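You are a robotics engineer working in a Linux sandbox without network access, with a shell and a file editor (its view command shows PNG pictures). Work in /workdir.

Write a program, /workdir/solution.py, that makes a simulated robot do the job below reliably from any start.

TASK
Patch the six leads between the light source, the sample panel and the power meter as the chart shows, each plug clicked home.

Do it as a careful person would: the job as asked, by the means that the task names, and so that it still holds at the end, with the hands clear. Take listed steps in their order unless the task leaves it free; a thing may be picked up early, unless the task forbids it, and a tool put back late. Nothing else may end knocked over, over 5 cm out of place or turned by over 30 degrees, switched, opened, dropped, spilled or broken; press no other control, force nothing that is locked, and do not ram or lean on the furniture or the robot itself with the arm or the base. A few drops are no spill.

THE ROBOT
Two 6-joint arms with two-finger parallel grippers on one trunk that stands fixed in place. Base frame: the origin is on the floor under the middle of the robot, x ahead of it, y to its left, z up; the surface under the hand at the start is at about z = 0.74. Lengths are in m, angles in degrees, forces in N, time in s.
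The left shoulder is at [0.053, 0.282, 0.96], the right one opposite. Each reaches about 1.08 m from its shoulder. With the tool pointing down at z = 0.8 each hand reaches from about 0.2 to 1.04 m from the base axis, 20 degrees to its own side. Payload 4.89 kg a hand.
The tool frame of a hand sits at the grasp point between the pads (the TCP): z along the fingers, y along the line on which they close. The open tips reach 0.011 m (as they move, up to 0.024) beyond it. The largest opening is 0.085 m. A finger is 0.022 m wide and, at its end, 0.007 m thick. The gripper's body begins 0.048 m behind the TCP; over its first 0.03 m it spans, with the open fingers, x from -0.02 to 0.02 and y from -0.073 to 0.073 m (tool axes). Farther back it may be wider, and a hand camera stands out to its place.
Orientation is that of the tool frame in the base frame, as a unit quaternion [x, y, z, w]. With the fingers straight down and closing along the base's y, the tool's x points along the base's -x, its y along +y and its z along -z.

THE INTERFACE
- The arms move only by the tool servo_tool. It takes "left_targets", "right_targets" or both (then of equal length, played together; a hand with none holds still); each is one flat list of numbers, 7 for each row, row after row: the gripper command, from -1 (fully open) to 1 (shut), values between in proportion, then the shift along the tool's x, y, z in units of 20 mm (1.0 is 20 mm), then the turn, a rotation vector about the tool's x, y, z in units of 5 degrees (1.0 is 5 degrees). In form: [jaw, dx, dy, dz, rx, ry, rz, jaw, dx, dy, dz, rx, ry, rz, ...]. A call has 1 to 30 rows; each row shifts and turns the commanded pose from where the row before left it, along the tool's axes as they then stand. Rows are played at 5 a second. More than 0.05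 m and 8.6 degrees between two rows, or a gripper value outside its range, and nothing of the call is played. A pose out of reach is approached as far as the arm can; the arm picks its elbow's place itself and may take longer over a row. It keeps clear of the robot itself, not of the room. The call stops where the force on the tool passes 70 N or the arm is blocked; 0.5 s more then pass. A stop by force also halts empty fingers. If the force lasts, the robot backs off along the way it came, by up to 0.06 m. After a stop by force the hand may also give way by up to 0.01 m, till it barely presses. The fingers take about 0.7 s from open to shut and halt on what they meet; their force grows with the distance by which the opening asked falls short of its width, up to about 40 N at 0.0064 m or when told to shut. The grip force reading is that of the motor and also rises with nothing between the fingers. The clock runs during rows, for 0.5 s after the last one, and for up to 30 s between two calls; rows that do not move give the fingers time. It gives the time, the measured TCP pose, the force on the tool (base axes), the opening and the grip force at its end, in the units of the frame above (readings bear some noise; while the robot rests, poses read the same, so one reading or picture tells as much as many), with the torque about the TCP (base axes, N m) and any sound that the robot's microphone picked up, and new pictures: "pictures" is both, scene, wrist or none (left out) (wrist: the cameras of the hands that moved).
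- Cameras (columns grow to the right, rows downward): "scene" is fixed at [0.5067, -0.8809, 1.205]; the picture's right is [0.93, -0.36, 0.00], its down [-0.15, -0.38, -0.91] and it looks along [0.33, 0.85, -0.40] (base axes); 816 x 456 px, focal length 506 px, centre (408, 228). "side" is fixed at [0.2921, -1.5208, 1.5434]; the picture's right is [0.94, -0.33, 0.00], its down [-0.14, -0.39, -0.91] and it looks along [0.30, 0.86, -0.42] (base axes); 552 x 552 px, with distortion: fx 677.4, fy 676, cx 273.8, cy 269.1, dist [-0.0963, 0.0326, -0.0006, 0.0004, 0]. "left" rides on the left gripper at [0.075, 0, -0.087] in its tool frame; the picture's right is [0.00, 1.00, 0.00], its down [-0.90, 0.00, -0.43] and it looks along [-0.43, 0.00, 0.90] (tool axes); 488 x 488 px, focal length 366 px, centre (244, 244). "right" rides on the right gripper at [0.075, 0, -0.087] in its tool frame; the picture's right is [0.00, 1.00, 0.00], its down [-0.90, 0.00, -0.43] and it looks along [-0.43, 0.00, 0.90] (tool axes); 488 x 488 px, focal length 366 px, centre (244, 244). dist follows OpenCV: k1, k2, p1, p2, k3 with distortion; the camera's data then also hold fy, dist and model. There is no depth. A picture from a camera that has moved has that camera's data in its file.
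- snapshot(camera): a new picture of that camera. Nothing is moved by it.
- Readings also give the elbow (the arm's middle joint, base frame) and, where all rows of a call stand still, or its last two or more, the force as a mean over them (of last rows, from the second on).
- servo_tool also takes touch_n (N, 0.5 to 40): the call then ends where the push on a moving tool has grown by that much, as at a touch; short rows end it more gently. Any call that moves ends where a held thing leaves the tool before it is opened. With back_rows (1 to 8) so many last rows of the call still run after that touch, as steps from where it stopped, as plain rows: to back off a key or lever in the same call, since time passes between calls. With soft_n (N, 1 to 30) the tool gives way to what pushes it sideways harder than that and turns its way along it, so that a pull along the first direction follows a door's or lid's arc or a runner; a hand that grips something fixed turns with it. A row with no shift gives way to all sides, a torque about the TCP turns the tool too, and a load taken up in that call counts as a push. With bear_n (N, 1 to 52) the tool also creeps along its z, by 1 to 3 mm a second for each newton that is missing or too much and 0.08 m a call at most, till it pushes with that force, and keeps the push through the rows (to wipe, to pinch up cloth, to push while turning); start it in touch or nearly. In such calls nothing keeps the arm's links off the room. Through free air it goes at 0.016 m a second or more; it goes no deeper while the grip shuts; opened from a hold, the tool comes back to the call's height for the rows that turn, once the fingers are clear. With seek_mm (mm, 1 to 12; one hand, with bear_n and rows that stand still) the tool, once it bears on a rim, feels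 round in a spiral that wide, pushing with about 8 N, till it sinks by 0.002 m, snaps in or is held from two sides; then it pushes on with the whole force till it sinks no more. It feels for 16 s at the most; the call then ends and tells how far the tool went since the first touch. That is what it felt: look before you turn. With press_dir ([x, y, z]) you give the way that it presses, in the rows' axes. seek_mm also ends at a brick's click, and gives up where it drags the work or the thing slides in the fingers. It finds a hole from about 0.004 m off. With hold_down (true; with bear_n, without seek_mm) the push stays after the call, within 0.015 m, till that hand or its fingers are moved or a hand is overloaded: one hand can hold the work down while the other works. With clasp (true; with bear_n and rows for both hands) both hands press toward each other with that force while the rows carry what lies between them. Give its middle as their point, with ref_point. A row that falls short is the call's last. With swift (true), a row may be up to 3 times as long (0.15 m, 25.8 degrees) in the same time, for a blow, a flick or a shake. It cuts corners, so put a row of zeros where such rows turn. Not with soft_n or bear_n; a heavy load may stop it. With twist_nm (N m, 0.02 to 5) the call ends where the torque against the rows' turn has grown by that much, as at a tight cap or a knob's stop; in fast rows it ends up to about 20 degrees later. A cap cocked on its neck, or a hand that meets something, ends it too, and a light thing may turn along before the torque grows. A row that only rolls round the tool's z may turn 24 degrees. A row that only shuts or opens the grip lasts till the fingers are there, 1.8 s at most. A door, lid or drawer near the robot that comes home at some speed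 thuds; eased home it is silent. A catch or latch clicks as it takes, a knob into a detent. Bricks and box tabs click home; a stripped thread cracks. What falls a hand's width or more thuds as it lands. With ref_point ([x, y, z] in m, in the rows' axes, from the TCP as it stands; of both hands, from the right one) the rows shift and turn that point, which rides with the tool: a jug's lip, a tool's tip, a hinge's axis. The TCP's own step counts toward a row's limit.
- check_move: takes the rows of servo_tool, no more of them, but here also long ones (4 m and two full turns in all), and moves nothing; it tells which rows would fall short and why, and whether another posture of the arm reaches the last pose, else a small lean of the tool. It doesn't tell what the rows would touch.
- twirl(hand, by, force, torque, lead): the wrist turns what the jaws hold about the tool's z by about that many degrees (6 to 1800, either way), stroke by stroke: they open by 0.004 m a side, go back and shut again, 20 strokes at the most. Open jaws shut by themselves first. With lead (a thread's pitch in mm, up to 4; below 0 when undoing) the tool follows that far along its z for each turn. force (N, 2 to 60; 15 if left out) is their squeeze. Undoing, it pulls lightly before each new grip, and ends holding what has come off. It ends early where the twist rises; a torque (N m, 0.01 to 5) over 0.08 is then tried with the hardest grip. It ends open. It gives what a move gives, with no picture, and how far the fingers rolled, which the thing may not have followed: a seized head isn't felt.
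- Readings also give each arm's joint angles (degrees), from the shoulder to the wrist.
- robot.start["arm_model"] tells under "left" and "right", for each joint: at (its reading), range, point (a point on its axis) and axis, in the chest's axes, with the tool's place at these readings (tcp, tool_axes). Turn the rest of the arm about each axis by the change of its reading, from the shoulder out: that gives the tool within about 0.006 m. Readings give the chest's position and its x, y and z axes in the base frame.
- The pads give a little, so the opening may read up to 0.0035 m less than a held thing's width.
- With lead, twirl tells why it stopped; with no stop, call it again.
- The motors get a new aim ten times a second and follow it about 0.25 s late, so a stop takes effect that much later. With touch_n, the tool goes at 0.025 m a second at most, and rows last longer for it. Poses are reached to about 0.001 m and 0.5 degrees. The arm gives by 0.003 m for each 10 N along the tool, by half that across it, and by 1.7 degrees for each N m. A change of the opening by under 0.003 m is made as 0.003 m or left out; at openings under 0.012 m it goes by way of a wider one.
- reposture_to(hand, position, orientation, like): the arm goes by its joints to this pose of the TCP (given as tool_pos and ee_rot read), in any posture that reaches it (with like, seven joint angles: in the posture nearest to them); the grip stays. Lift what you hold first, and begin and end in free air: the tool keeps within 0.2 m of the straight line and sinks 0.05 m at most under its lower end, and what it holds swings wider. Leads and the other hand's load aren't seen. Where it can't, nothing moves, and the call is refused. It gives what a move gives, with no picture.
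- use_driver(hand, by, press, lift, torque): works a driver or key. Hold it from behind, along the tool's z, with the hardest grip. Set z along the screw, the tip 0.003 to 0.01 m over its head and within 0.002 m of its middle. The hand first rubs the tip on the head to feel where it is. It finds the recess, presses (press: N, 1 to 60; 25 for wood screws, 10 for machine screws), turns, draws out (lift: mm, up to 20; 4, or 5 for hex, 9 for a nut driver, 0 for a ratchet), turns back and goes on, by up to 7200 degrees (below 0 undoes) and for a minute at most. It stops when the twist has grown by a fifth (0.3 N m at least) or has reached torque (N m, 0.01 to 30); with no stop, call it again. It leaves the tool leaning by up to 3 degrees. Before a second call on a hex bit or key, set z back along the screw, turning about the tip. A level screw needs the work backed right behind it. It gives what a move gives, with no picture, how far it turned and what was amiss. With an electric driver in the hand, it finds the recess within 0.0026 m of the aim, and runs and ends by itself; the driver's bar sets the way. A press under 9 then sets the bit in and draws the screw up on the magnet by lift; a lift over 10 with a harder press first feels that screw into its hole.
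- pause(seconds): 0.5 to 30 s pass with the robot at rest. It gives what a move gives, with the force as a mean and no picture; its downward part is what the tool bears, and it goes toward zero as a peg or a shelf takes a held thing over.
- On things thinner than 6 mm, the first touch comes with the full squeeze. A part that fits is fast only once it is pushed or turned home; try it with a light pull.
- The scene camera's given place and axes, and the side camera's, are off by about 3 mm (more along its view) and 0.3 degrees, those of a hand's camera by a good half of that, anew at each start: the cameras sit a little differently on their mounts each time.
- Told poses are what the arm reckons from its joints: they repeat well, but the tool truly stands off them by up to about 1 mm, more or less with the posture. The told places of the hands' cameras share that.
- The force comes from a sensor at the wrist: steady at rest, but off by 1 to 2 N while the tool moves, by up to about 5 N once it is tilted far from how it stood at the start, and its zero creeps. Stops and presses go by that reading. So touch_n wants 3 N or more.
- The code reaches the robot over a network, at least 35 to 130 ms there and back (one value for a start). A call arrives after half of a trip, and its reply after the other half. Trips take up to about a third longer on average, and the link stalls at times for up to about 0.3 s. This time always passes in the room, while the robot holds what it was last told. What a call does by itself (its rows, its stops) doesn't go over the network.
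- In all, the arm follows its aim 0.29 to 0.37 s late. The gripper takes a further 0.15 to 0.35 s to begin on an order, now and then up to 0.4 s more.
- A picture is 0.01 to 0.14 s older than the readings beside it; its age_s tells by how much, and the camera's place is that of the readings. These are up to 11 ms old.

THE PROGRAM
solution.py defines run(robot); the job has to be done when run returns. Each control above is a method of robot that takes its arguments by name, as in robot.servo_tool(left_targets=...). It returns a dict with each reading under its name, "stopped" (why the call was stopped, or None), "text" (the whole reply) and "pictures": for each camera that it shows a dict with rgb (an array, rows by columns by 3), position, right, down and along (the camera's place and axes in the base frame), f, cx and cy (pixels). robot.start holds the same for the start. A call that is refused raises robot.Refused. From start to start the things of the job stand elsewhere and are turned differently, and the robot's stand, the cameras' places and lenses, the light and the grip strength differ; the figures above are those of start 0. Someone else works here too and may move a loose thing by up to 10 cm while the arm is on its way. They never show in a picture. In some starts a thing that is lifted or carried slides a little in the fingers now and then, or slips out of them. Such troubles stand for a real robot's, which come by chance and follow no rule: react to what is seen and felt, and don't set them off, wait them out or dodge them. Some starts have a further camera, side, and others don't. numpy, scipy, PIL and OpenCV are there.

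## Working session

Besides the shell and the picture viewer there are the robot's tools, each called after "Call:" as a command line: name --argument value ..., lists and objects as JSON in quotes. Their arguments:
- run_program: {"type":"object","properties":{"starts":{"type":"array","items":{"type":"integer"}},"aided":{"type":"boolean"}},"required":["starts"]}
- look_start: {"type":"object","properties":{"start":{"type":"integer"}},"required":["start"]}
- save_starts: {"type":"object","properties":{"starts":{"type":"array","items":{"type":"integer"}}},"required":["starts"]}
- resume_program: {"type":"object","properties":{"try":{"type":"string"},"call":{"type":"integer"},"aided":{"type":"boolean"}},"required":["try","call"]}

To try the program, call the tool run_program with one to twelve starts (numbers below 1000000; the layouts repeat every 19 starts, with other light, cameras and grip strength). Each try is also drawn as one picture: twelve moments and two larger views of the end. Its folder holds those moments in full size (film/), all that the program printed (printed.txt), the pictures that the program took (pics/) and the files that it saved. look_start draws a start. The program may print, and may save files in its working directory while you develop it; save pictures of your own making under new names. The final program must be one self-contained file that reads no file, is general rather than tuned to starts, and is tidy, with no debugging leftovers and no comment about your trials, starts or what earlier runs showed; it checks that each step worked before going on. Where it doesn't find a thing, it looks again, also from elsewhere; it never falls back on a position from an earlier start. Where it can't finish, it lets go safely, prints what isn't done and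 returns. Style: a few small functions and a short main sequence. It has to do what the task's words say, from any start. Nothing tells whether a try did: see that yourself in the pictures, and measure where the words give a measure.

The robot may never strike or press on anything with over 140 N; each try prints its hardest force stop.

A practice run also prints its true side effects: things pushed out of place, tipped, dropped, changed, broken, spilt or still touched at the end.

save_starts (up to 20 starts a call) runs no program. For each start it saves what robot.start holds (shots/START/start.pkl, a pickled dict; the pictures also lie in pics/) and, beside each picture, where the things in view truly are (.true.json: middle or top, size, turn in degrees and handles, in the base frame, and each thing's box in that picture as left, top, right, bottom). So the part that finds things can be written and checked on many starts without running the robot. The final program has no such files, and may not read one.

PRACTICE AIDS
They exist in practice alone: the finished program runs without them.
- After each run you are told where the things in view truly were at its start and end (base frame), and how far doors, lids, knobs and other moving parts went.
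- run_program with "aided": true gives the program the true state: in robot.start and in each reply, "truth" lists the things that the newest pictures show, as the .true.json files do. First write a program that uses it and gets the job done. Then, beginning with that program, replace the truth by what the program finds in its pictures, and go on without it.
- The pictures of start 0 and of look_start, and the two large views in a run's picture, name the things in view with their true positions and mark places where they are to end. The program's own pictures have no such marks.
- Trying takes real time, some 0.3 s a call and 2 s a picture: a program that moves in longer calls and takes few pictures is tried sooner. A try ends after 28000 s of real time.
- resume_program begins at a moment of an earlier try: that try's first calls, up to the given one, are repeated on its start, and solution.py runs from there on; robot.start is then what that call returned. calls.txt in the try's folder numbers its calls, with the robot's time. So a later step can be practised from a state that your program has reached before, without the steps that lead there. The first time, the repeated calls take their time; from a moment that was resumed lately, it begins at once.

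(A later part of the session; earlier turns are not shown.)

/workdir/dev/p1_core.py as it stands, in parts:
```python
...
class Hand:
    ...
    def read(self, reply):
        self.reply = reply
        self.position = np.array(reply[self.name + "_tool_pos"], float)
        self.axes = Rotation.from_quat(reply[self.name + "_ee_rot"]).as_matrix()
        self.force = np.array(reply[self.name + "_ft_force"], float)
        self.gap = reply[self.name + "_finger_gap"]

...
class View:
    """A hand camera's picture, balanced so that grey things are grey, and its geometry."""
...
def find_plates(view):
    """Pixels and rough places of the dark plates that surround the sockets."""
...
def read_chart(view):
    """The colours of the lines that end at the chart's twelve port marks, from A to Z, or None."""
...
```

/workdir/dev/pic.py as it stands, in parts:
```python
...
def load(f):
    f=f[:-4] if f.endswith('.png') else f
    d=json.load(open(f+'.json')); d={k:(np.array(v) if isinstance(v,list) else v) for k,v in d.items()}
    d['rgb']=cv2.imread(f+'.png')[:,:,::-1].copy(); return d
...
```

```bash
cd /workdir && ls -la . dev runs && cat dev/p1_core.py && cat dev/devlog.py dev/pic.py dev/mo.py
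```

```text
.:
total 44
drwxr-xr-x  7 agent agent  4096 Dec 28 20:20 .
drwxr-xr-x 22 root  root   4096 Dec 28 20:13 ..
drwxr-xr-x  2 agent agent  4096 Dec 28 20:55 dev
drwxr-xr-x  2 agent agent  4096 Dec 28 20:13 pics
drwxr-xr-x 17 agent agent  4096 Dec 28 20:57 runs
drwxr-xr-x 21 agent agent  4096 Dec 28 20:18 shots
-rw-r--r--  1 agent agent 12376 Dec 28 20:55 solution.py
drwxr-xr-x  3 agent agent  4096 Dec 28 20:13 start0

dev:
total 13488
drwxr-xr-x 2 agent agent    4096 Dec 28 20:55 .
drwxr-xr-x 7 agent agent    4096 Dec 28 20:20 ..
-rw-r--r-- 1 agent agent 1101454 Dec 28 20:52 a.png
-rw-r--r-- 1 agent agent 1964608 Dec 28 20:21 b.png
-rw-r--r-- 1 agent agent     556 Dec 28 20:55 devlog.py
-rw-r--r-- 1 agent agent    2297 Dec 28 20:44 lib0.py
-rw-r--r-- 1 agent agent 2173912 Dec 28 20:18 m0.png
-rw-r--r-- 1 agent agent 2220883 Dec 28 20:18 m1.png
-rw-r--r-- 1 agent agent 2161842 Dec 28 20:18 m2.png
-rw-r--r-- 1 agent agent 2312683 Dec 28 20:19 m3.png
-rw-r--r-- 1 agent agent 1805684 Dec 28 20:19 m4.png
-rw-r--r-- 1 agent agent     734 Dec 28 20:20 mo.py
-rw-r--r-- 1 agent agent     705 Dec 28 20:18 mont.py
-rw-r--r-- 1 agent agent   11321 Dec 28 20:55 p1_core.py
-rw-r--r-- 1 agent agent     805 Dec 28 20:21 pic.py
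-rw-r--r-- 1 agent agent    1908 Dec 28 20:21 t1.py
-rw-r--r-- 1 agent agent     881 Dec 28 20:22 t2.py
-rw-r--r-- 1 agent agent     605 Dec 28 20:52 t3.py
-rw-r--r-- 1 agent agent    1221 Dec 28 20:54 t4.py
-rw-r--r-- 1 agent agent     464 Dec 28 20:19 tr.py

runs:
total 68
drwxr-xr-x 17 agent agent 4096 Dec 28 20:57 .
drwxr-xr-x  7 agent agent 4096 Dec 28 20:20 ..
drwxr-xr-x  4 agent agent 4096 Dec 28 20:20 002_start0
drwxr-xr-x  4 agent agent 4096 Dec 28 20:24 003_start0
drwxr-xr-x  4 agent agent 4096 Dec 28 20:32 004_start0
drwxr-xr-x  4 agent agent 4096 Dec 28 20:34 005_start0
drwxr-xr-x  4 agent agent 4096 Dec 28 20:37 006_start0
drwxr-xr-x  4 agent agent 4096 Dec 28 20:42 007_start0
drwxr-xr-x  4 agent agent 4096 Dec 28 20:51 008_start0
drwxr-xr-x  4 agent agent 4096 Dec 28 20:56 009_start1
drwxr-xr-x  4 agent agent 4096 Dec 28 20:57 009_start13
drwxr-xr-x  4 agent agent 4096 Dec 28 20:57 009_start17
drwxr-xr-x  4 agent agent 4096 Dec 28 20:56 009_start3
drwxr-xr-x  4 agent agent 4096 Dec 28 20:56 009_start4
drwxr-xr-x  4 agent agent 4096 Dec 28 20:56 009_start6
drwxr-xr-x  4 agent agent 4096 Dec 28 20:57 009_start7
drwxr-xr-x  4 agent agent 4096 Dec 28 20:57 009_start9
"""Patch six fibre leads between the light source, the sample panel and the power meter as the chart shows."""
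from dataclasses import dataclass

import cv2
import numpy as np
from scipy.ndimage import map_coordinates
from scipy.optimize import least_squares, minimize
from scipy.spatial.transform import Rotation

PORT_NAMES = ["A", "B", "C", "1 IN", "1 OUT", "2 IN", "2 OUT", "3 IN", "3 OUT", "X", "Y", "Z"]
HUES = {"red": (2, 10), "orange": (23, 11), "yellow": (53, 15),
        "green": (108, 30), "blue": (221, 20), "purple": (279, 25)}  # middle and half width, degrees
UP = np.array([0.0, 0.0, 1.0])

# Sizes of the equipment (m). Places along a plug count from its middle toward its tip.
BENCH = 0.74
PORT_HEIGHT, PORT_PITCH, PLATE = 0.045, 0.044, (0.030, 0.018)
PLUG_TIP, PLUG_WIDTH, PLUG_HEIGHT = 0.031, 0.014, 0.011

# The gripper (m, degrees).
FINGERTIP, FINGER_HALF = 0.0237, 0.011
WIDE, STRADDLE = 0.085, 0.024
LEAN = 10.0


def heading(yaw):
    return np.array([np.cos(np.radians(yaw)), np.sin(np.radians(yaw)), 0.0])


def wrap(angle):
    return (angle + 180.0) % 360.0 - 180.0


def frame(yaw, lean, roll=0.0):
    """Tool axes with the fingers down, leaning toward the heading yaw and rolled about that heading."""
    return Rotation.from_euler("ZXY", [yaw, roll, -lean], degrees=True).as_matrix() * [-1, 1, -1]


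# ---------------------------------------------------------------- moving

class Hand:
    def __init__(self, robot, name):
        self.robot, self.name = robot, name
        self.side = 1 if name == "left" else -1
        self.jaw = -1.0
        self.camera_shift = np.zeros(3)
        self.read(robot.start)

    def read(self, reply):
        self.reply = reply
        self.position = np.array(reply[self.name + "_tool_pos"], float)
        self.axes = Rotation.from_quat(reply[self.name + "_ee_rot"]).as_matrix()
        self.force = np.array(reply[self.name + "_ft_force"], float)
        self.gap = reply[self.name + "_finger_gap"]

    @property
    def angles(self):
        yaw, roll, back = Rotation.from_matrix(self.axes * [-1, 1, -1]).as_euler("ZXY", degrees=True)
        return np.array([yaw, -back, roll])

    def set_gap(self, gap):
        """The opening that the next rows ask for."""
        self.jaw = 1.0 - 2.0 * gap / WIDE

    def play(self, rows, picture=False, **options):
        """Play rows of (shift, turn); true if all of them ran."""
        for first in range(0, len(rows), 30):
            flat = [float(v) for row in rows[first:first + 30] for v in (self.jaw, *row)]
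            shown = "wrist" if picture and first + 30 >= len(rows) else "none"
            self.read(self.robot.servo_tool(**{self.name + "_targets": flat}, pictures=shown, **options))
            LOG(self, len(rows), options)  #DEV
            if self.reply["stopped"]:
                return False
        return True

    def rows(self, path, step):
        """Rows along straight lines through poses given as (position, (yaw, lean[, roll]))."""
        rows, here = [], np.r_[self.position, self.angles]
        for position, angles in path:
            there = np.r_[position, angles, 0.0][:6]
            change = there - here
            count = int(max(np.linalg.norm(change[:3]) / step, np.abs(change[3:]).sum() / 8.4)) + 1
            for k in range(count):
                before, after = (frame(*(here + change * i / count)[3:]) for i in (k, k + 1))
                turn = Rotation.from_matrix(before.T @ after).as_rotvec(degrees=True)
                rows.append([*(change[:3] / count @ before / 0.02), *(turn / 5.0)])
            here = there
        return rows

    def move(self, *path, step=0.048, **options):
        return self.play(self.rows(path, step), **options)

    def shift(self, by, **options):
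        return self.move((self.position + by, self.angles), **options)

    def grip(self, gap):
        self.set_gap(gap)
        self.play([[0.0] * 6])

    def look(self, *path, step=0.048):
        """Move, come to rest and take a picture with the hand's camera."""
        self.play(self.rows(path, step) + [[0.0] * 6], picture=True)
        pictures = self.reply.get("pictures") or self.robot.snapshot(camera=self.name)["pictures"]
        return View(pictures[self.name], self.camera_shift)

    def reaches(self, position, angles):
        """Whether the arm gets there with its elbow still bent and its wrist within range."""
        along = frame(*angles)[:, 2]
        wrist = position - 0.242 * along - [0.06, 0.42 * self.side, 0.96]
        radius = np.sqrt(max(wrist[0] ** 2 + wrist[1] ** 2 - 0.134 ** 2, 1e-4))
        bearing = np.degrees(np.arctan2(wrist[1], wrist[0]) + self.side * np.arctan2(0.134, radius))
        link = np.cross(along, heading(bearing + 90.0))
        link *= 0.1 / np.linalg.norm(link)
        stretch = np.hypot(radius - link @ heading(bearing), wrist[2] - link[2])
        return stretch < 0.80 and abs(angles[0] - bearing) < 160.0

    def park(self):
        spot = np.array([0.58, 0.46 * self.side, 1.03])
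        if np.linalg.norm(self.position - spot) > 0.02:
            self.move((np.r_[self.position[:2], max(self.position[2], 0.90)], self.angles), (spot, (0.0, 0.0)))


# ---------------------------------------------------------------- seeing

class View:
    """A hand camera's picture, balanced so that grey things are grey, and its geometry."""

    def __init__(self, picture, shift):
        self.axes = np.array([picture[key] for key in ("right", "down", "along")], float)
        self.eye = np.array(picture["position"], float) + shift @ self.axes
        self.focal, self.middle = picture["f"], np.array([picture["cx"], picture["cy"]]) - 0.5
        rgb = cv2.GaussianBlur(np.asarray(picture["rgb"], np.float32), (0, 0), 0.6)
        grey = (rgb.min(2) > 0.75 * rgb.max(2)) & (rgb.min(2) > 0.8 * np.median(rgb))
        self.rgb = rgb / np.median(rgb[grey] if grey.any() else rgb, axis=0)

    def pixels(self, points):
        seen = (points - self.eye) @ self.axes.T
        return seen[..., :2] / np.maximum(seen[..., 2:], 1e-3) * self.focal + self.middle

    def rays(self, pixels):
        return (pixels - self.middle) / self.focal @ self.axes[:2] + self.axes[2]

    def meet(self, pixels, point, normal):
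        """Where the rays of these pixels meet a plane."""
        rays = self.rays(pixels)
        return self.eye + rays * ((point - self.eye) @ normal / (rays @ normal))[..., None]


def colour_maps(rgb):
    """How much (0 to 1) each pixel shows each lead's colour."""
    hue, saturation, value = cv2.split(cv2.cvtColor(rgb, cv2.COLOR_RGB2HSV))
    vivid = np.clip((saturation - 0.17) / 0.15, 0, 1) * np.clip((saturation * value - 0.08) / 0.08, 0, 1)
    return {name: vivid * (np.abs(wrap(hue - middle)) < width) for name, (middle, width) in HUES.items()}


def camera_offset(views):
    """How far the camera sits off its told place (own axes), from where it sees the wide open fingers."""
    grey = np.max([view.rgb.mean(2) for view in views], axis=0)
    focal, middle = views[0].focal, views[0].middle
    tips, insides = [], []
    for image in (grey, grey[:, ::-1]):
        part = image[275:385, 70:150]
        level = 0.5 * (np.median(part[60:100, :20]) + np.median(part[60:100, -20:]))
        dark = np.clip(0.5 + (level - part) / level, 0, 1)
        rows = np.clip((dark[45:85] - 0.2) / 0.6, 0, 1).sum(1)
        inside = np.sort(rows)[-8:].mean()
        column = int(inside) - 11
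        tips.append(275 + 55 - np.clip((dark[:55, column - 2:column + 3] - 0.2) / 0.6, 0, 1).sum(0).mean() - 0.5)
        insides.append(70 + inside - 0.5)
    left, right = insides[0], grey.shape[1] - 1 - insides[1]
    depth = WIDE * focal / (right - left)
    forward = 0.1223 - depth
    shift = np.array([(middle[0] - (left + right) / 2) * depth / focal,
                      0.0172 - (np.mean(tips) - middle[1]) * (0.1145 - forward) / focal, forward])
    LOGV("fingers", np.round(tips, 1), round(left, 1), round(right, 1), shift * 1000)  #DEV
    return shift if abs(tips[0] - tips[1]) < 4 and np.abs(shift).max() < 0.009 else None


def find_plates(view):
    """Pixels and rough places of the dark plates that surround the sockets."""
    grey = view.rgb.mean(2)
    dark = grey < 0.6 * cv2.morphologyEx(grey, cv2.MORPH_CLOSE, np.ones((45, 45)))
    dark = cv2.morphologyEx(dark.astype(np.uint8), cv2.MORPH_CLOSE, np.ones((2, 2)))
    found = []
    for outline in cv2.findContours(dark, cv2.RETR_LIST, cv2.CHAIN_APPROX_NONE)[0]:
        area, moments = -cv2.contourArea(outline, True), cv2.moments(outline)
        if area < 150 or area < 0.85 * cv2.contourArea(cv2.convexHull(outline)):
            continue
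        pixel = np.array([moments["m10"], moments["m01"]]) / moments["m00"] - 1.0
        if view.rays(pixel)[2] > -0.15 or outline.min() < 2 or outline.max() > grey.shape[0] - 3:
            continue
        place = view.meet(pixel, UP * (BENCH + PORT_HEIGHT), UP)
        size = np.ptp(view.meet(outline[:, 0].astype(float), place, heading(0.0)), axis=0)[1:]
        if np.all(np.abs(size / PLATE - 1) < (0.2, 0.25)):
            found.append((pixel, place))
    return found


def fit_ports(view, rough):
    """The true places and the heading of three neighbouring sockets, or None if not all are seen."""
    plates = find_plates(view)
    nearest = [min(plates, key=lambda plate: abs(plate[1][1] - place[1]), default=None) for place in rough]
    if any(plate is None or np.linalg.norm(plate[1] - place) > 0.02 for plate, place in zip(nearest, rough)):
        return None

    def places(pose):
        return pose[:3] + np.outer([1, 0, -1], PORT_PITCH * heading(pose[3] + 90.0))

    pixels = np.array([pixel for pixel, _ in nearest])
    fit = least_squares(lambda pose: (view.pixels(places(pose)) - pixels).ravel(), np.r_[rough[1], 0.0],
                        x_scale=[0.001, 0.001, 0.001, 1.0])
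    LOGV("ports", fit.x, fit.fun)  #DEV
    return (places(fit.x), fit.x[3]) if np.abs(fit.fun).max() < 1.5 else None


def read_chart(view):
    """The colours of the lines that end at the chart's twelve port marks, from A to Z, or None."""
    value = view.rgb.max(2)
    mark = value < 0.5 * cv2.morphologyEx(value, cv2.MORPH_CLOSE, np.ones((15, 15)))
    beyond = np.any([np.roll(mark, -rows, axis=0) for rows in (2, 3, 4)], axis=0)  # the picture is upside down
    ends, names = [], []
    for name, colour in colour_maps(view.rgb).items():
        line = cv2.morphologyEx((colour > 0.7).astype(np.uint8), cv2.MORPH_OPEN, np.ones((7, 1)))
        tips = cv2.dilate(line & beyond, np.ones((5, 5)))
        middles = cv2.connectedComponentsWithStats(tips)[3][1:]
        ends += list(middles)
        names += [name] * len(middles)
    ends = np.reshape(ends, (-1, 2))
    for first in ends:
        for last in ends[ends[:, 0] < first[0] - 120]:
            slope = (last[1] - first[1]) / (last[0] - first[0])
            off = np.abs(ends[:, 1] - first[1] - slope * (ends[:, 0] - first[0]))
            row = np.flatnonzero((off < 3.5) & (ends[:, 0] <= first[0]) & (ends[:, 0] >= last[0]))
            row = row[np.argsort(-ends[row, 0])]
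            colours = [names[i] for i in row]
            if sorted(colours) == sorted(2 * list(HUES)) and set(np.argsort(np.diff(ends[row, 0]))[:2]) == {2, 8}:
                return colours
    return None

np.set_printoptions(precision=4, suppress=True, linewidth=200)
def LOGV(*a):
    print(*a)
def LOG(hand, n, options):
    r = hand.reply
    extra = [l for l in r['text'].split('\n') if not l.startswith(('left', 'right', 'chest', 't:'))]
    LOG.calls += 1
    print(f"  #{LOG.calls} t={r['t']} {hand.name[0]} n={n} p={hand.position} a={hand.angles.round(1)} f={hand.force} g={hand.gap*1000:.1f}",
          {k: v for k, v in options.items() if k != 'press_dir'} or '', 'PIC' if r.get('pictures') else '', ' | '.join(e[:130] for e in extra))
LOG.calls = 0
import json, numpy as np, cv2
np.set_printoptions(precision=4, suppress=True, linewidth=170)
def load(f):
    f=f[:-4] if f.endswith('.png') else f
    d=json.load(open(f+'.json')); d={k:(np.array(v) if isinstance(v,list) else v) for k,v in d.items()}
    d['rgb']=cv2.imread(f+'.png')[:,:,::-1].copy(); return d
def ray(c,uv):
    uv=np.asarray(uv,float)
    return ((uv[...,:1]+.5-c['cx'])*c['right']+(uv[...,1:]+.5-c['cy'])*c['down'])/c['f']+c['along']
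def tri(obs):
    A=np.zeros((3,3));b=np.zeros(3)
    for c,uv in obs:
        d=ray(c,uv);d/=np.linalg.norm(d);M=np.eye(3)-np.outer(d,d);A+=M;b+=M@c['position']
    return np.linalg.solve(A,b)
def proj(c,P):
    q=np.asarray(P)-c['position'];z=q@c['along']
    return np.stack([q@c['right']/z*c['f']+c['cx']-.5,q@c['down']/z*c['f']+c['cy']-.5],-1)
import sys, numpy as np, cv2
# usage: mo.py out cols scale files...
out,cols,sc=sys.argv[1],int(sys.argv[2]),float(sys.argv[3])
ims=[]
for f in sys.argv[4:]:
    crop=None
    if ':' in f: f,c=f.split(':'); crop=[int(v) for v in c.split(',')]
    im=cv2.imread(f)
    if crop: im=im[crop[1]:crop[3],crop[0]:crop[2]]
    im=cv2.resize(im,None,fx=sc,fy=sc,interpolation=cv2.INTER_CUBIC if sc>1 else cv2.INTER_AREA)
    cv2.putText(im,f.split('/')[-1][:-4],(4,14),0,.45,(0,0,255),1); ims.append(im)
h=max(i.shape[0] for i in ims); w=max(i.shape[1] for i in ims)
rows=-(-len(ims)//cols); M=np.zeros((rows*h,cols*w,3),np.uint8)
for k,i in enumerate(ims): M[k//cols*h:k//cols*h+i.shape[0],k%cols*w:k%cols*w+i.shape[1]]=i
cv2.imwrite(out,M)
```

```bash
cd /workdir && ls runs/009_start1/pics && cat runs/009_start1/printed.txt && cat solution.py | tail -30 && python3 dev/mo.py dev/a.png 3 1 runs/009_start1/pics/*left.png runs/009_start1/pics/*right.png
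```

```text
000_left.json
000_left.png
000_right.json
000_right.png
000_scene.json
000_scene.png
000_side.json
000_side.png
002_left.json
002_left.png
003_left.json
003_left.png
005_left.json
005_left.png
008_right.json
008_right.png
009_right.json
009_right.png
010_right.json
010_right.png
  #1 t=2.4 r n=8 p=[ 0.5799 -0.4604  1.03  ] a=[0.  0.1 0.3] f=[-0.7  1.   0.3] g=85.1   
  #2 t=4.7 l n=8 p=[0.7594 0.1308 0.9302] a=[ 0.2 34.6 -0.2] f=[-0.1  0.9 -0.2] g=85.1  PIC 
  #3 t=6.5 l n=5 p=[ 0.7393 -0.0001  0.9994] a=[-0.  65.3  0.2] f=[ 0.6  1.1 -1. ] g=85.1  PIC 
  #4 t=9.1 l n=9 p=[ 0.6994 -0.0501  1.0701] a=[ 0.1  0.2 -0.1] f=[ 0.1  0.1 -0.2] g=85.1  PIC 
fingers [293.1 292.7] 109.2 368.0 [1.6214 2.0312 2.0157]
  #5 t=12.4 l n=12 p=[0.582  0.4606 1.0305] a=[ 0.  -0.1 -0.1] f=[-0.1 -0.1 -0.1] g=85.1   
  #6 t=14.5 r n=7 p=[ 0.7597 -0.2698  0.9287] a=[ 0.  34.9 -0.4] f=[-1.3  0.7 -1.6] g=85.1  PIC 
  #7 t=16.3 r n=5 p=[ 0.7597 -0.0805  0.9298] a=[ 0.  34.9 -0.4] f=[-1.5  0.1 -1.9] g=85.1  PIC 
  #8 t=17.9 r n=4 p=[ 0.7908 -0.1498  0.8491] a=[-0.1 30.1  0.3] f=[-1.3  1.2 -0.9] g=85.1  PIC 
fingers [300.3 295.7] 121.7 367.9 [-0.4621 -0.4567 -4.1323]
            row = np.flatnonzero((off < 3.5) & (ends[:, 0] <= first[0]) & (ends[:, 0] >= last[0]))
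            row = row[np.argsort(-ends[row, 0])]
            colours = [names[i] for i in row]
            if sorted(colours) == sorted(2 * list(HUES)) and set(np.argsort(np.diff(ends[row, 0]))[:2]) == {2, 8}:
                return colours
    return None

np.set_printoptions(precision=4, suppress=True, linewidth=200)
def LOGV(*a):
    print(*a)
def LOG(hand, n, options):
    r = hand.reply
    extra = [l for l in r['text'].split('\n') if not l.startswith(('left', 'right', 'chest', 't:'))]
    LOG.calls += 1
    print(f"  #{LOG.calls} t={r['t']} {hand.name[0]} n={n} p={hand.position} a={hand.angles.round(1)} f={hand.force} g={hand.gap*1000:.1f}",
          {k: v for k, v in options.items() if k != 'press_dir'} or '', 'PIC' if r.get('pictures') else '', ' | '.join(e[:130] for e in extra))
LOG.calls = 0

def run(robot):
    L, R = Hand(robot, 'left'), Hand(robot, 'right')
    R.park()
    v=[L.look((np.array([0.76, 0.13, 0.93]), (0, 35)))]
    v.append(L.look((np.array([0.74, 0.0, 1.0]), (0, 65))))
    v.append(L.look((np.array([0.70, -0.05, 1.07]), (0, 0))))
    camera_offset(v)
    L.park()
    v=[R.look((np.array([0.76, -0.27, 0.93]), (0, 35)))]
    v.append(R.look((np.array([0.76, -0.08, 0.93]), (0, 35))))
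    v.append(R.look((np.array([0.79, -0.15, 0.85]), (0, 30))))
    camera_offset(v)
```

View /workdir/dev/a.png

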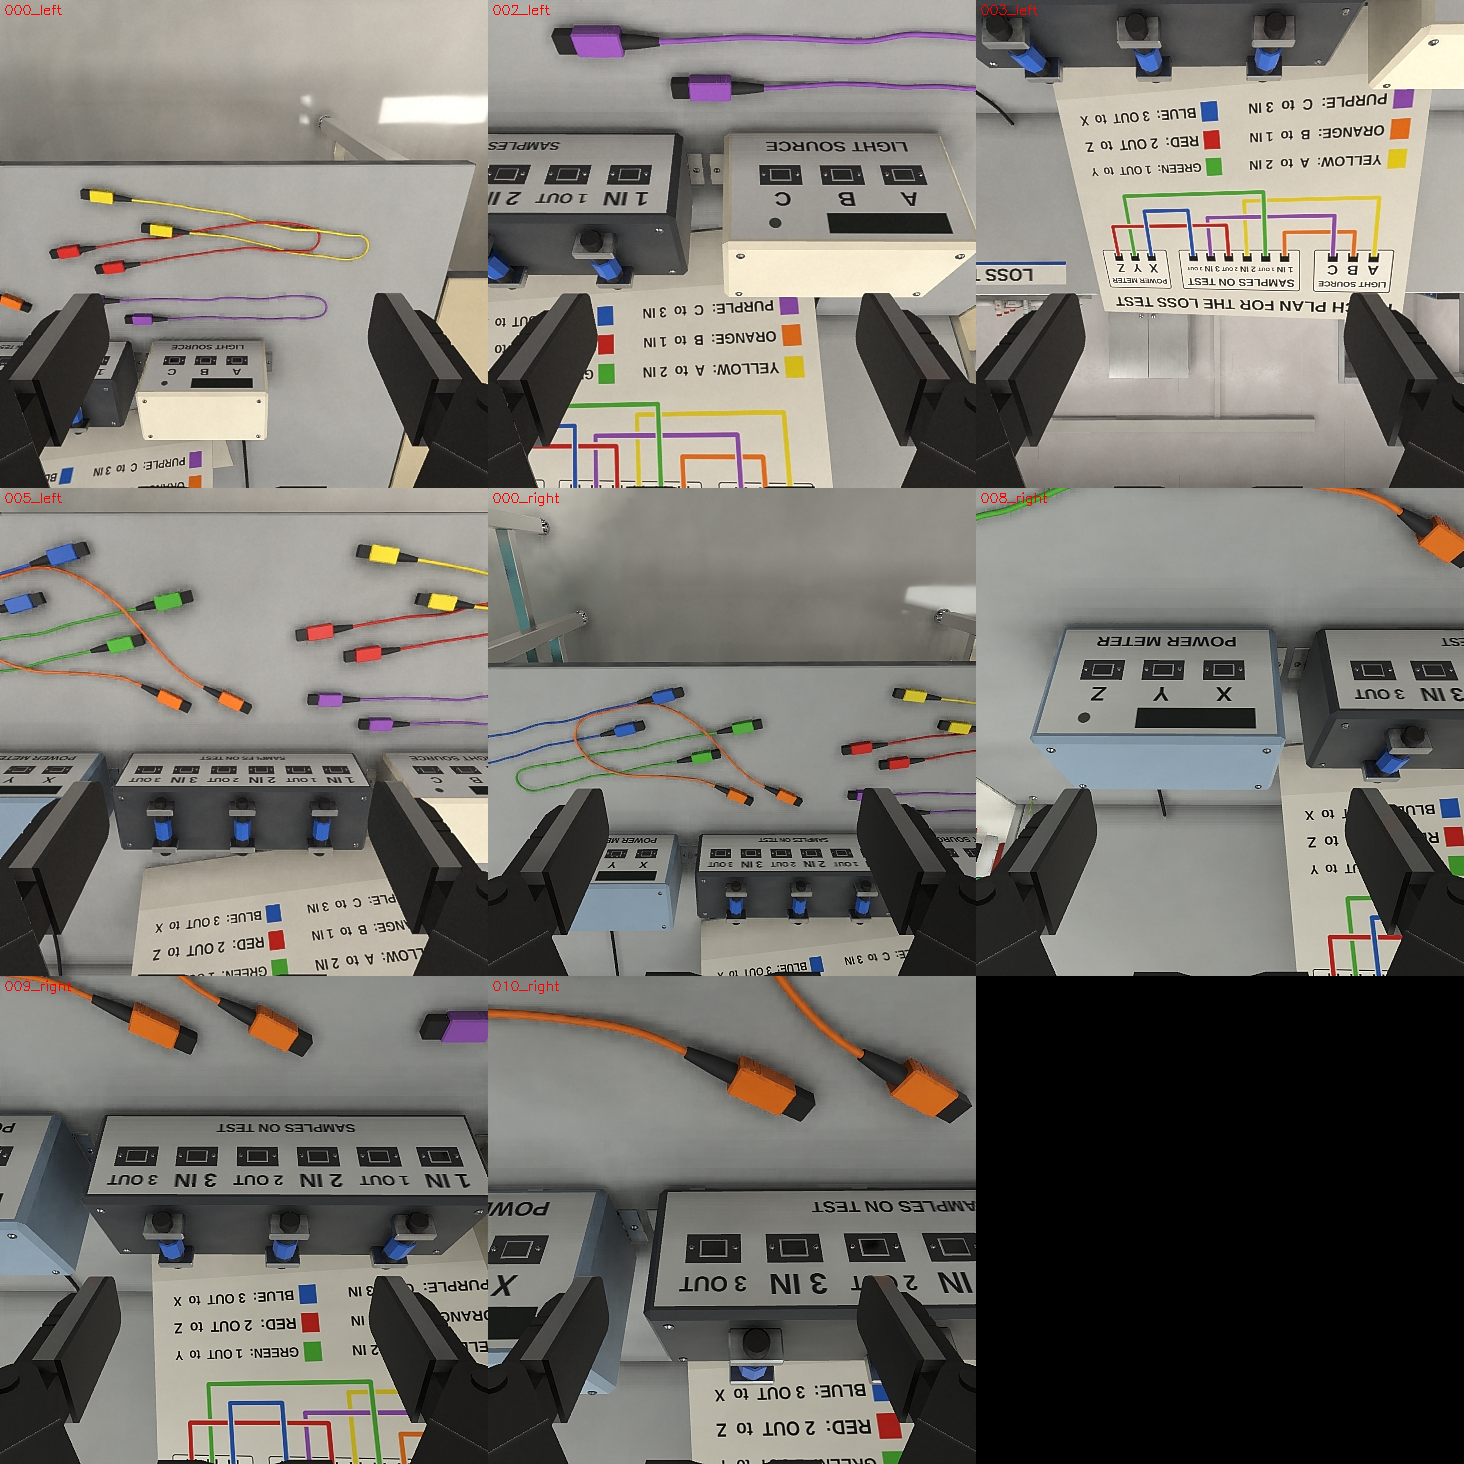

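```bash
cd /workdir && cat > dev/t5.py <<'EOF'
import sys, glob
sys.path.insert(0,'dev')
from pic import load
exec(open('dev/p1_core.py').read()); exec(open('dev/devlog.py').read())
for s in (1,3,4,6,7,9,13,17):
    d=f'runs/009_start{s}/pics/'
    V={n:View(load(d+n),np.zeros(3)) for n in ('000_left','002_left','003_left','005_left','000_right','008_right','009_right','010_right')}
    print('start',s, read_chart(V['003_left']))
    for n,v in V.items():
        if n=='003_left': continue
        p=find_plates(v); p.sort(key=lambda q:-q[1][1])
        print('  ',n,len(p),' '.join(f'({q[1][0]*1000:.0f},{q[1][1]*1000:.0f})' for q in p))
EOF
python3 dev/t5.py
```

```text
start 1 ['yellow', 'orange', 'purple', 'orange', 'green', 'yellow', 'red', 'purple', 'blue', 'blue', 'green', 'red']
   000_left 3 (856,255) (856,211) (856,167)
   002_left 5 (854,254) (854,210) (854,166) (854,58) (854,13)
   005_left 10 (855,213) (855,168) (855,60) (855,15) (855,-29) (855,-73) (855,-118) (855,-162) (855,-271) (855,-315)
   000_right 7 (858,21) (858,-24) (858,-68) (857,-112) (857,-156) (857,-265) (857,-309)
   008_right 5 (858,-112) (858,-157) (858,-266) (858,-310) (859,-355)
   009_right 6 (858,64) (859,19) (858,-25) (858,-70) (859,-114) (859,-159)
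   010_right 3 (858,-68) (859,-113) (858,-158)
start 3 ['yellow', 'orange', 'purple', 'orange', 'green', 'yellow', 'red', 'purple', 'blue', 'blue', 'green', 'red']
   000_left 4 (858,156) (857,111) (857,67) (856,-42)
   002_left 3 (855,156) (855,112) (854,68)
   005_left 9 (855,157) (855,112) (856,68) (856,-40) (856,-85) (856,-129) (856,-173) (856,-218) (855,-261)
   000_right 5 (857,-215) (857,-259) (857,-368) (857,-412) (856,-457)
   008_right 6 (855,-125) (856,-169) (856,-214) (855,-259) (854,-368) (854,-413)
   009_right 6 (856,72) (855,-38) (855,-83) (855,-128) (855,-172) (855,-217)
   010_right 6 (858,-36) (858,-81) (857,-127) (857,-172) (857,-217) (857,-262)
start 4 ['yellow', 'orange', 'purple', 'orange', 'green', 'yellow', 'red', 'purple', 'blue', 'blue', 'green', 'red']
   000_left 1 (903,207)
   002_left 5 (905,205) (905,161) (905,118) (905,12) (905,-32)
   005_left 7 (903,203) (903,9) (903,-34) (903,-77) (903,-122) (903,-165) (903,-316)
   000_right 9 (904,11) (904,-33) (904,-78) (904,-122) (904,-166) (905,-210) (905,-319) (905,-364) (904,-405)
   008_right 6 (903,-121) (903,-165) (903,-209) (903,-318) (903,-363) (903,-407)
   009_right 6 (903,10) (903,-34) (902,-79) (902,-123) (902,-167) (903,-212)
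   010_right 4 (904,-77) (904,-122) (904,-166) (904,-211)
start 6 ['yellow', 'orange', 'purple', 'orange', 'green', 'yellow', 'red', 'purple', 'blue', 'blue', 'green', 'red']
   000_left 3 (900,103) (901,60) (901,15)
   002_left 3 (902,103) (903,59) (903,15)
   005_left 6 (899,60) (899,16) (899,-92) (899,-136) (899,-180) (899,-311)
   000_right 2 (906,-93) (906,-137)
   008_right 7 (908,-91) (908,-135) (907,-180) (907,-223) (907,-268) (906,-311) (906,-419)
   009_right 8 (908,105) (908,61) (907,17) (907,-91) (906,-135) (906,-179) (906,-223) (905,-266)
   010_right 3 (908,-91) (908,-135) (907,-179)
start 7 ['yellow', 'orange', 'purple', 'orange', 'green', 'yellow', 'red', 'purple', 'blue', 'blue', 'green', 'red']
   000_left 3 (859,306) (859,262) (860,218)
   002_left 6 (862,263) (862,219) (863,109) (863,64) (863,19) (863,-25)
   005_left 10 (858,217) (859,109) (858,65) (858,21) (859,-23) (859,-67) (859,-111) (859,-220) (860,-264) (859,-307)
   000_right 6 (848,-22) (848,-65) (848,-109) (849,-216) (849,-260) (849,-303)
   008_right 3 (851,-217) (851,-261) (852,-304)
   009_right 6 (851,65) (851,22) (851,-22) (851,-65) (852,-109) (853,-216)
   010_right 4 (850,-66) (850,-109) (851,-216) (851,-259)
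start 9 None
   000_left 2 (855,105) (855,61)
   002_left 3 (858,106) (858,62) (858,18)
   005_left 9 (856,104) (856,60) (856,17) (856,-91) (856,-134) (856,-178) (856,-222) (856,-266) (856,-309)
   000_right 0 
   008_right 6 (851,-133) (851,-177) (851,-222) (851,-266) (851,-311) (851,-420)
   009_right 6 (851,64) (851,19) (851,-90) (851,-135) (851,-180) (852,-224)
   010_right 4 (853,-88) (853,-134) (853,-179) (853,-224)
start 13 ['yellow', 'orange', 'purple', 'orange', 'green', 'yellow', 'red', 'purple', 'blue', 'blue', 'green', 'red']
   000_left 2 (902,156) (902,112)
   002_left 4 (903,157) (903,113) (903,69) (902,-39)
   005_left 5 (902,69) (903,-39) (902,-83) (902,-128) (902,-171)
   000_right 7 (906,-42) (906,-86) (907,-130) (907,-174) (907,-218) (907,-262) (907,-370)
   008_right 8 (910,-84) (910,-129) (910,-173) (910,-218) (910,-262) (911,-372) (911,-417) (911,-461)
   009_right 7 (909,67) (910,-42) (910,-87) (910,-131) (910,-176) (911,-220) (911,-265)
   010_right 3 (911,-130) (910,-175) (910,-219)
start 17 ['yellow', 'orange', 'purple', 'orange', 'green', 'yellow', 'red', 'purple', 'blue', 'blue', 'green', 'red']
   000_left 4 (905,156) (906,112) (906,68) (906,-40)
   002_left 4 (906,157) (906,113) (906,68) (905,-39)
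   005_left 3 (905,68) (905,-128) (905,-172)
   000_right 0 
   008_right 7 (904,-127) (904,-171) (904,-215) (904,-258) (904,-366) (904,-410) (904,-455)
   009_right 7 (904,69) (904,-39) (904,-83) (904,-127) (904,-171) (905,-215) (905,-259)
   010_right 3 (904,-82) (905,-126) (905,-170)
```

```bash
cd /workdir && cat > dev/t6.py <<'EOF'
import sys, glob
sys.path.insert(0,'dev')
from pic import load
exec(open('dev/p1_core.py').read()); exec(open('dev/devlog.py').read())
tiles=[]
for s in (1,3,4,6):
    d=f'runs/009_start{s}/pics/'
    for names in (('002_left','003_left','005_left'),('008_right','009_right','010_right')):
        V=[View(load(d+n),np.zeros(3)) for n in names]
        g=np.max([v.rgb.mean(2) for v in V],0)
        t=np.hstack([g[280:380,60:140],g[280:380,-140:-60]])
        tiles.append(cv2.resize(np.clip(t*200,0,255).astype(np.uint8),None,fx=4,fy=4,interpolation=cv2.INTER_CUBIC))
cv2.imwrite('dev/a.png',np.vstack([np.hstack(tiles[i:i+2]) for i in range(0,8,2)]))
EOF
python3 dev/t6.py
```

```text
(no output)
```

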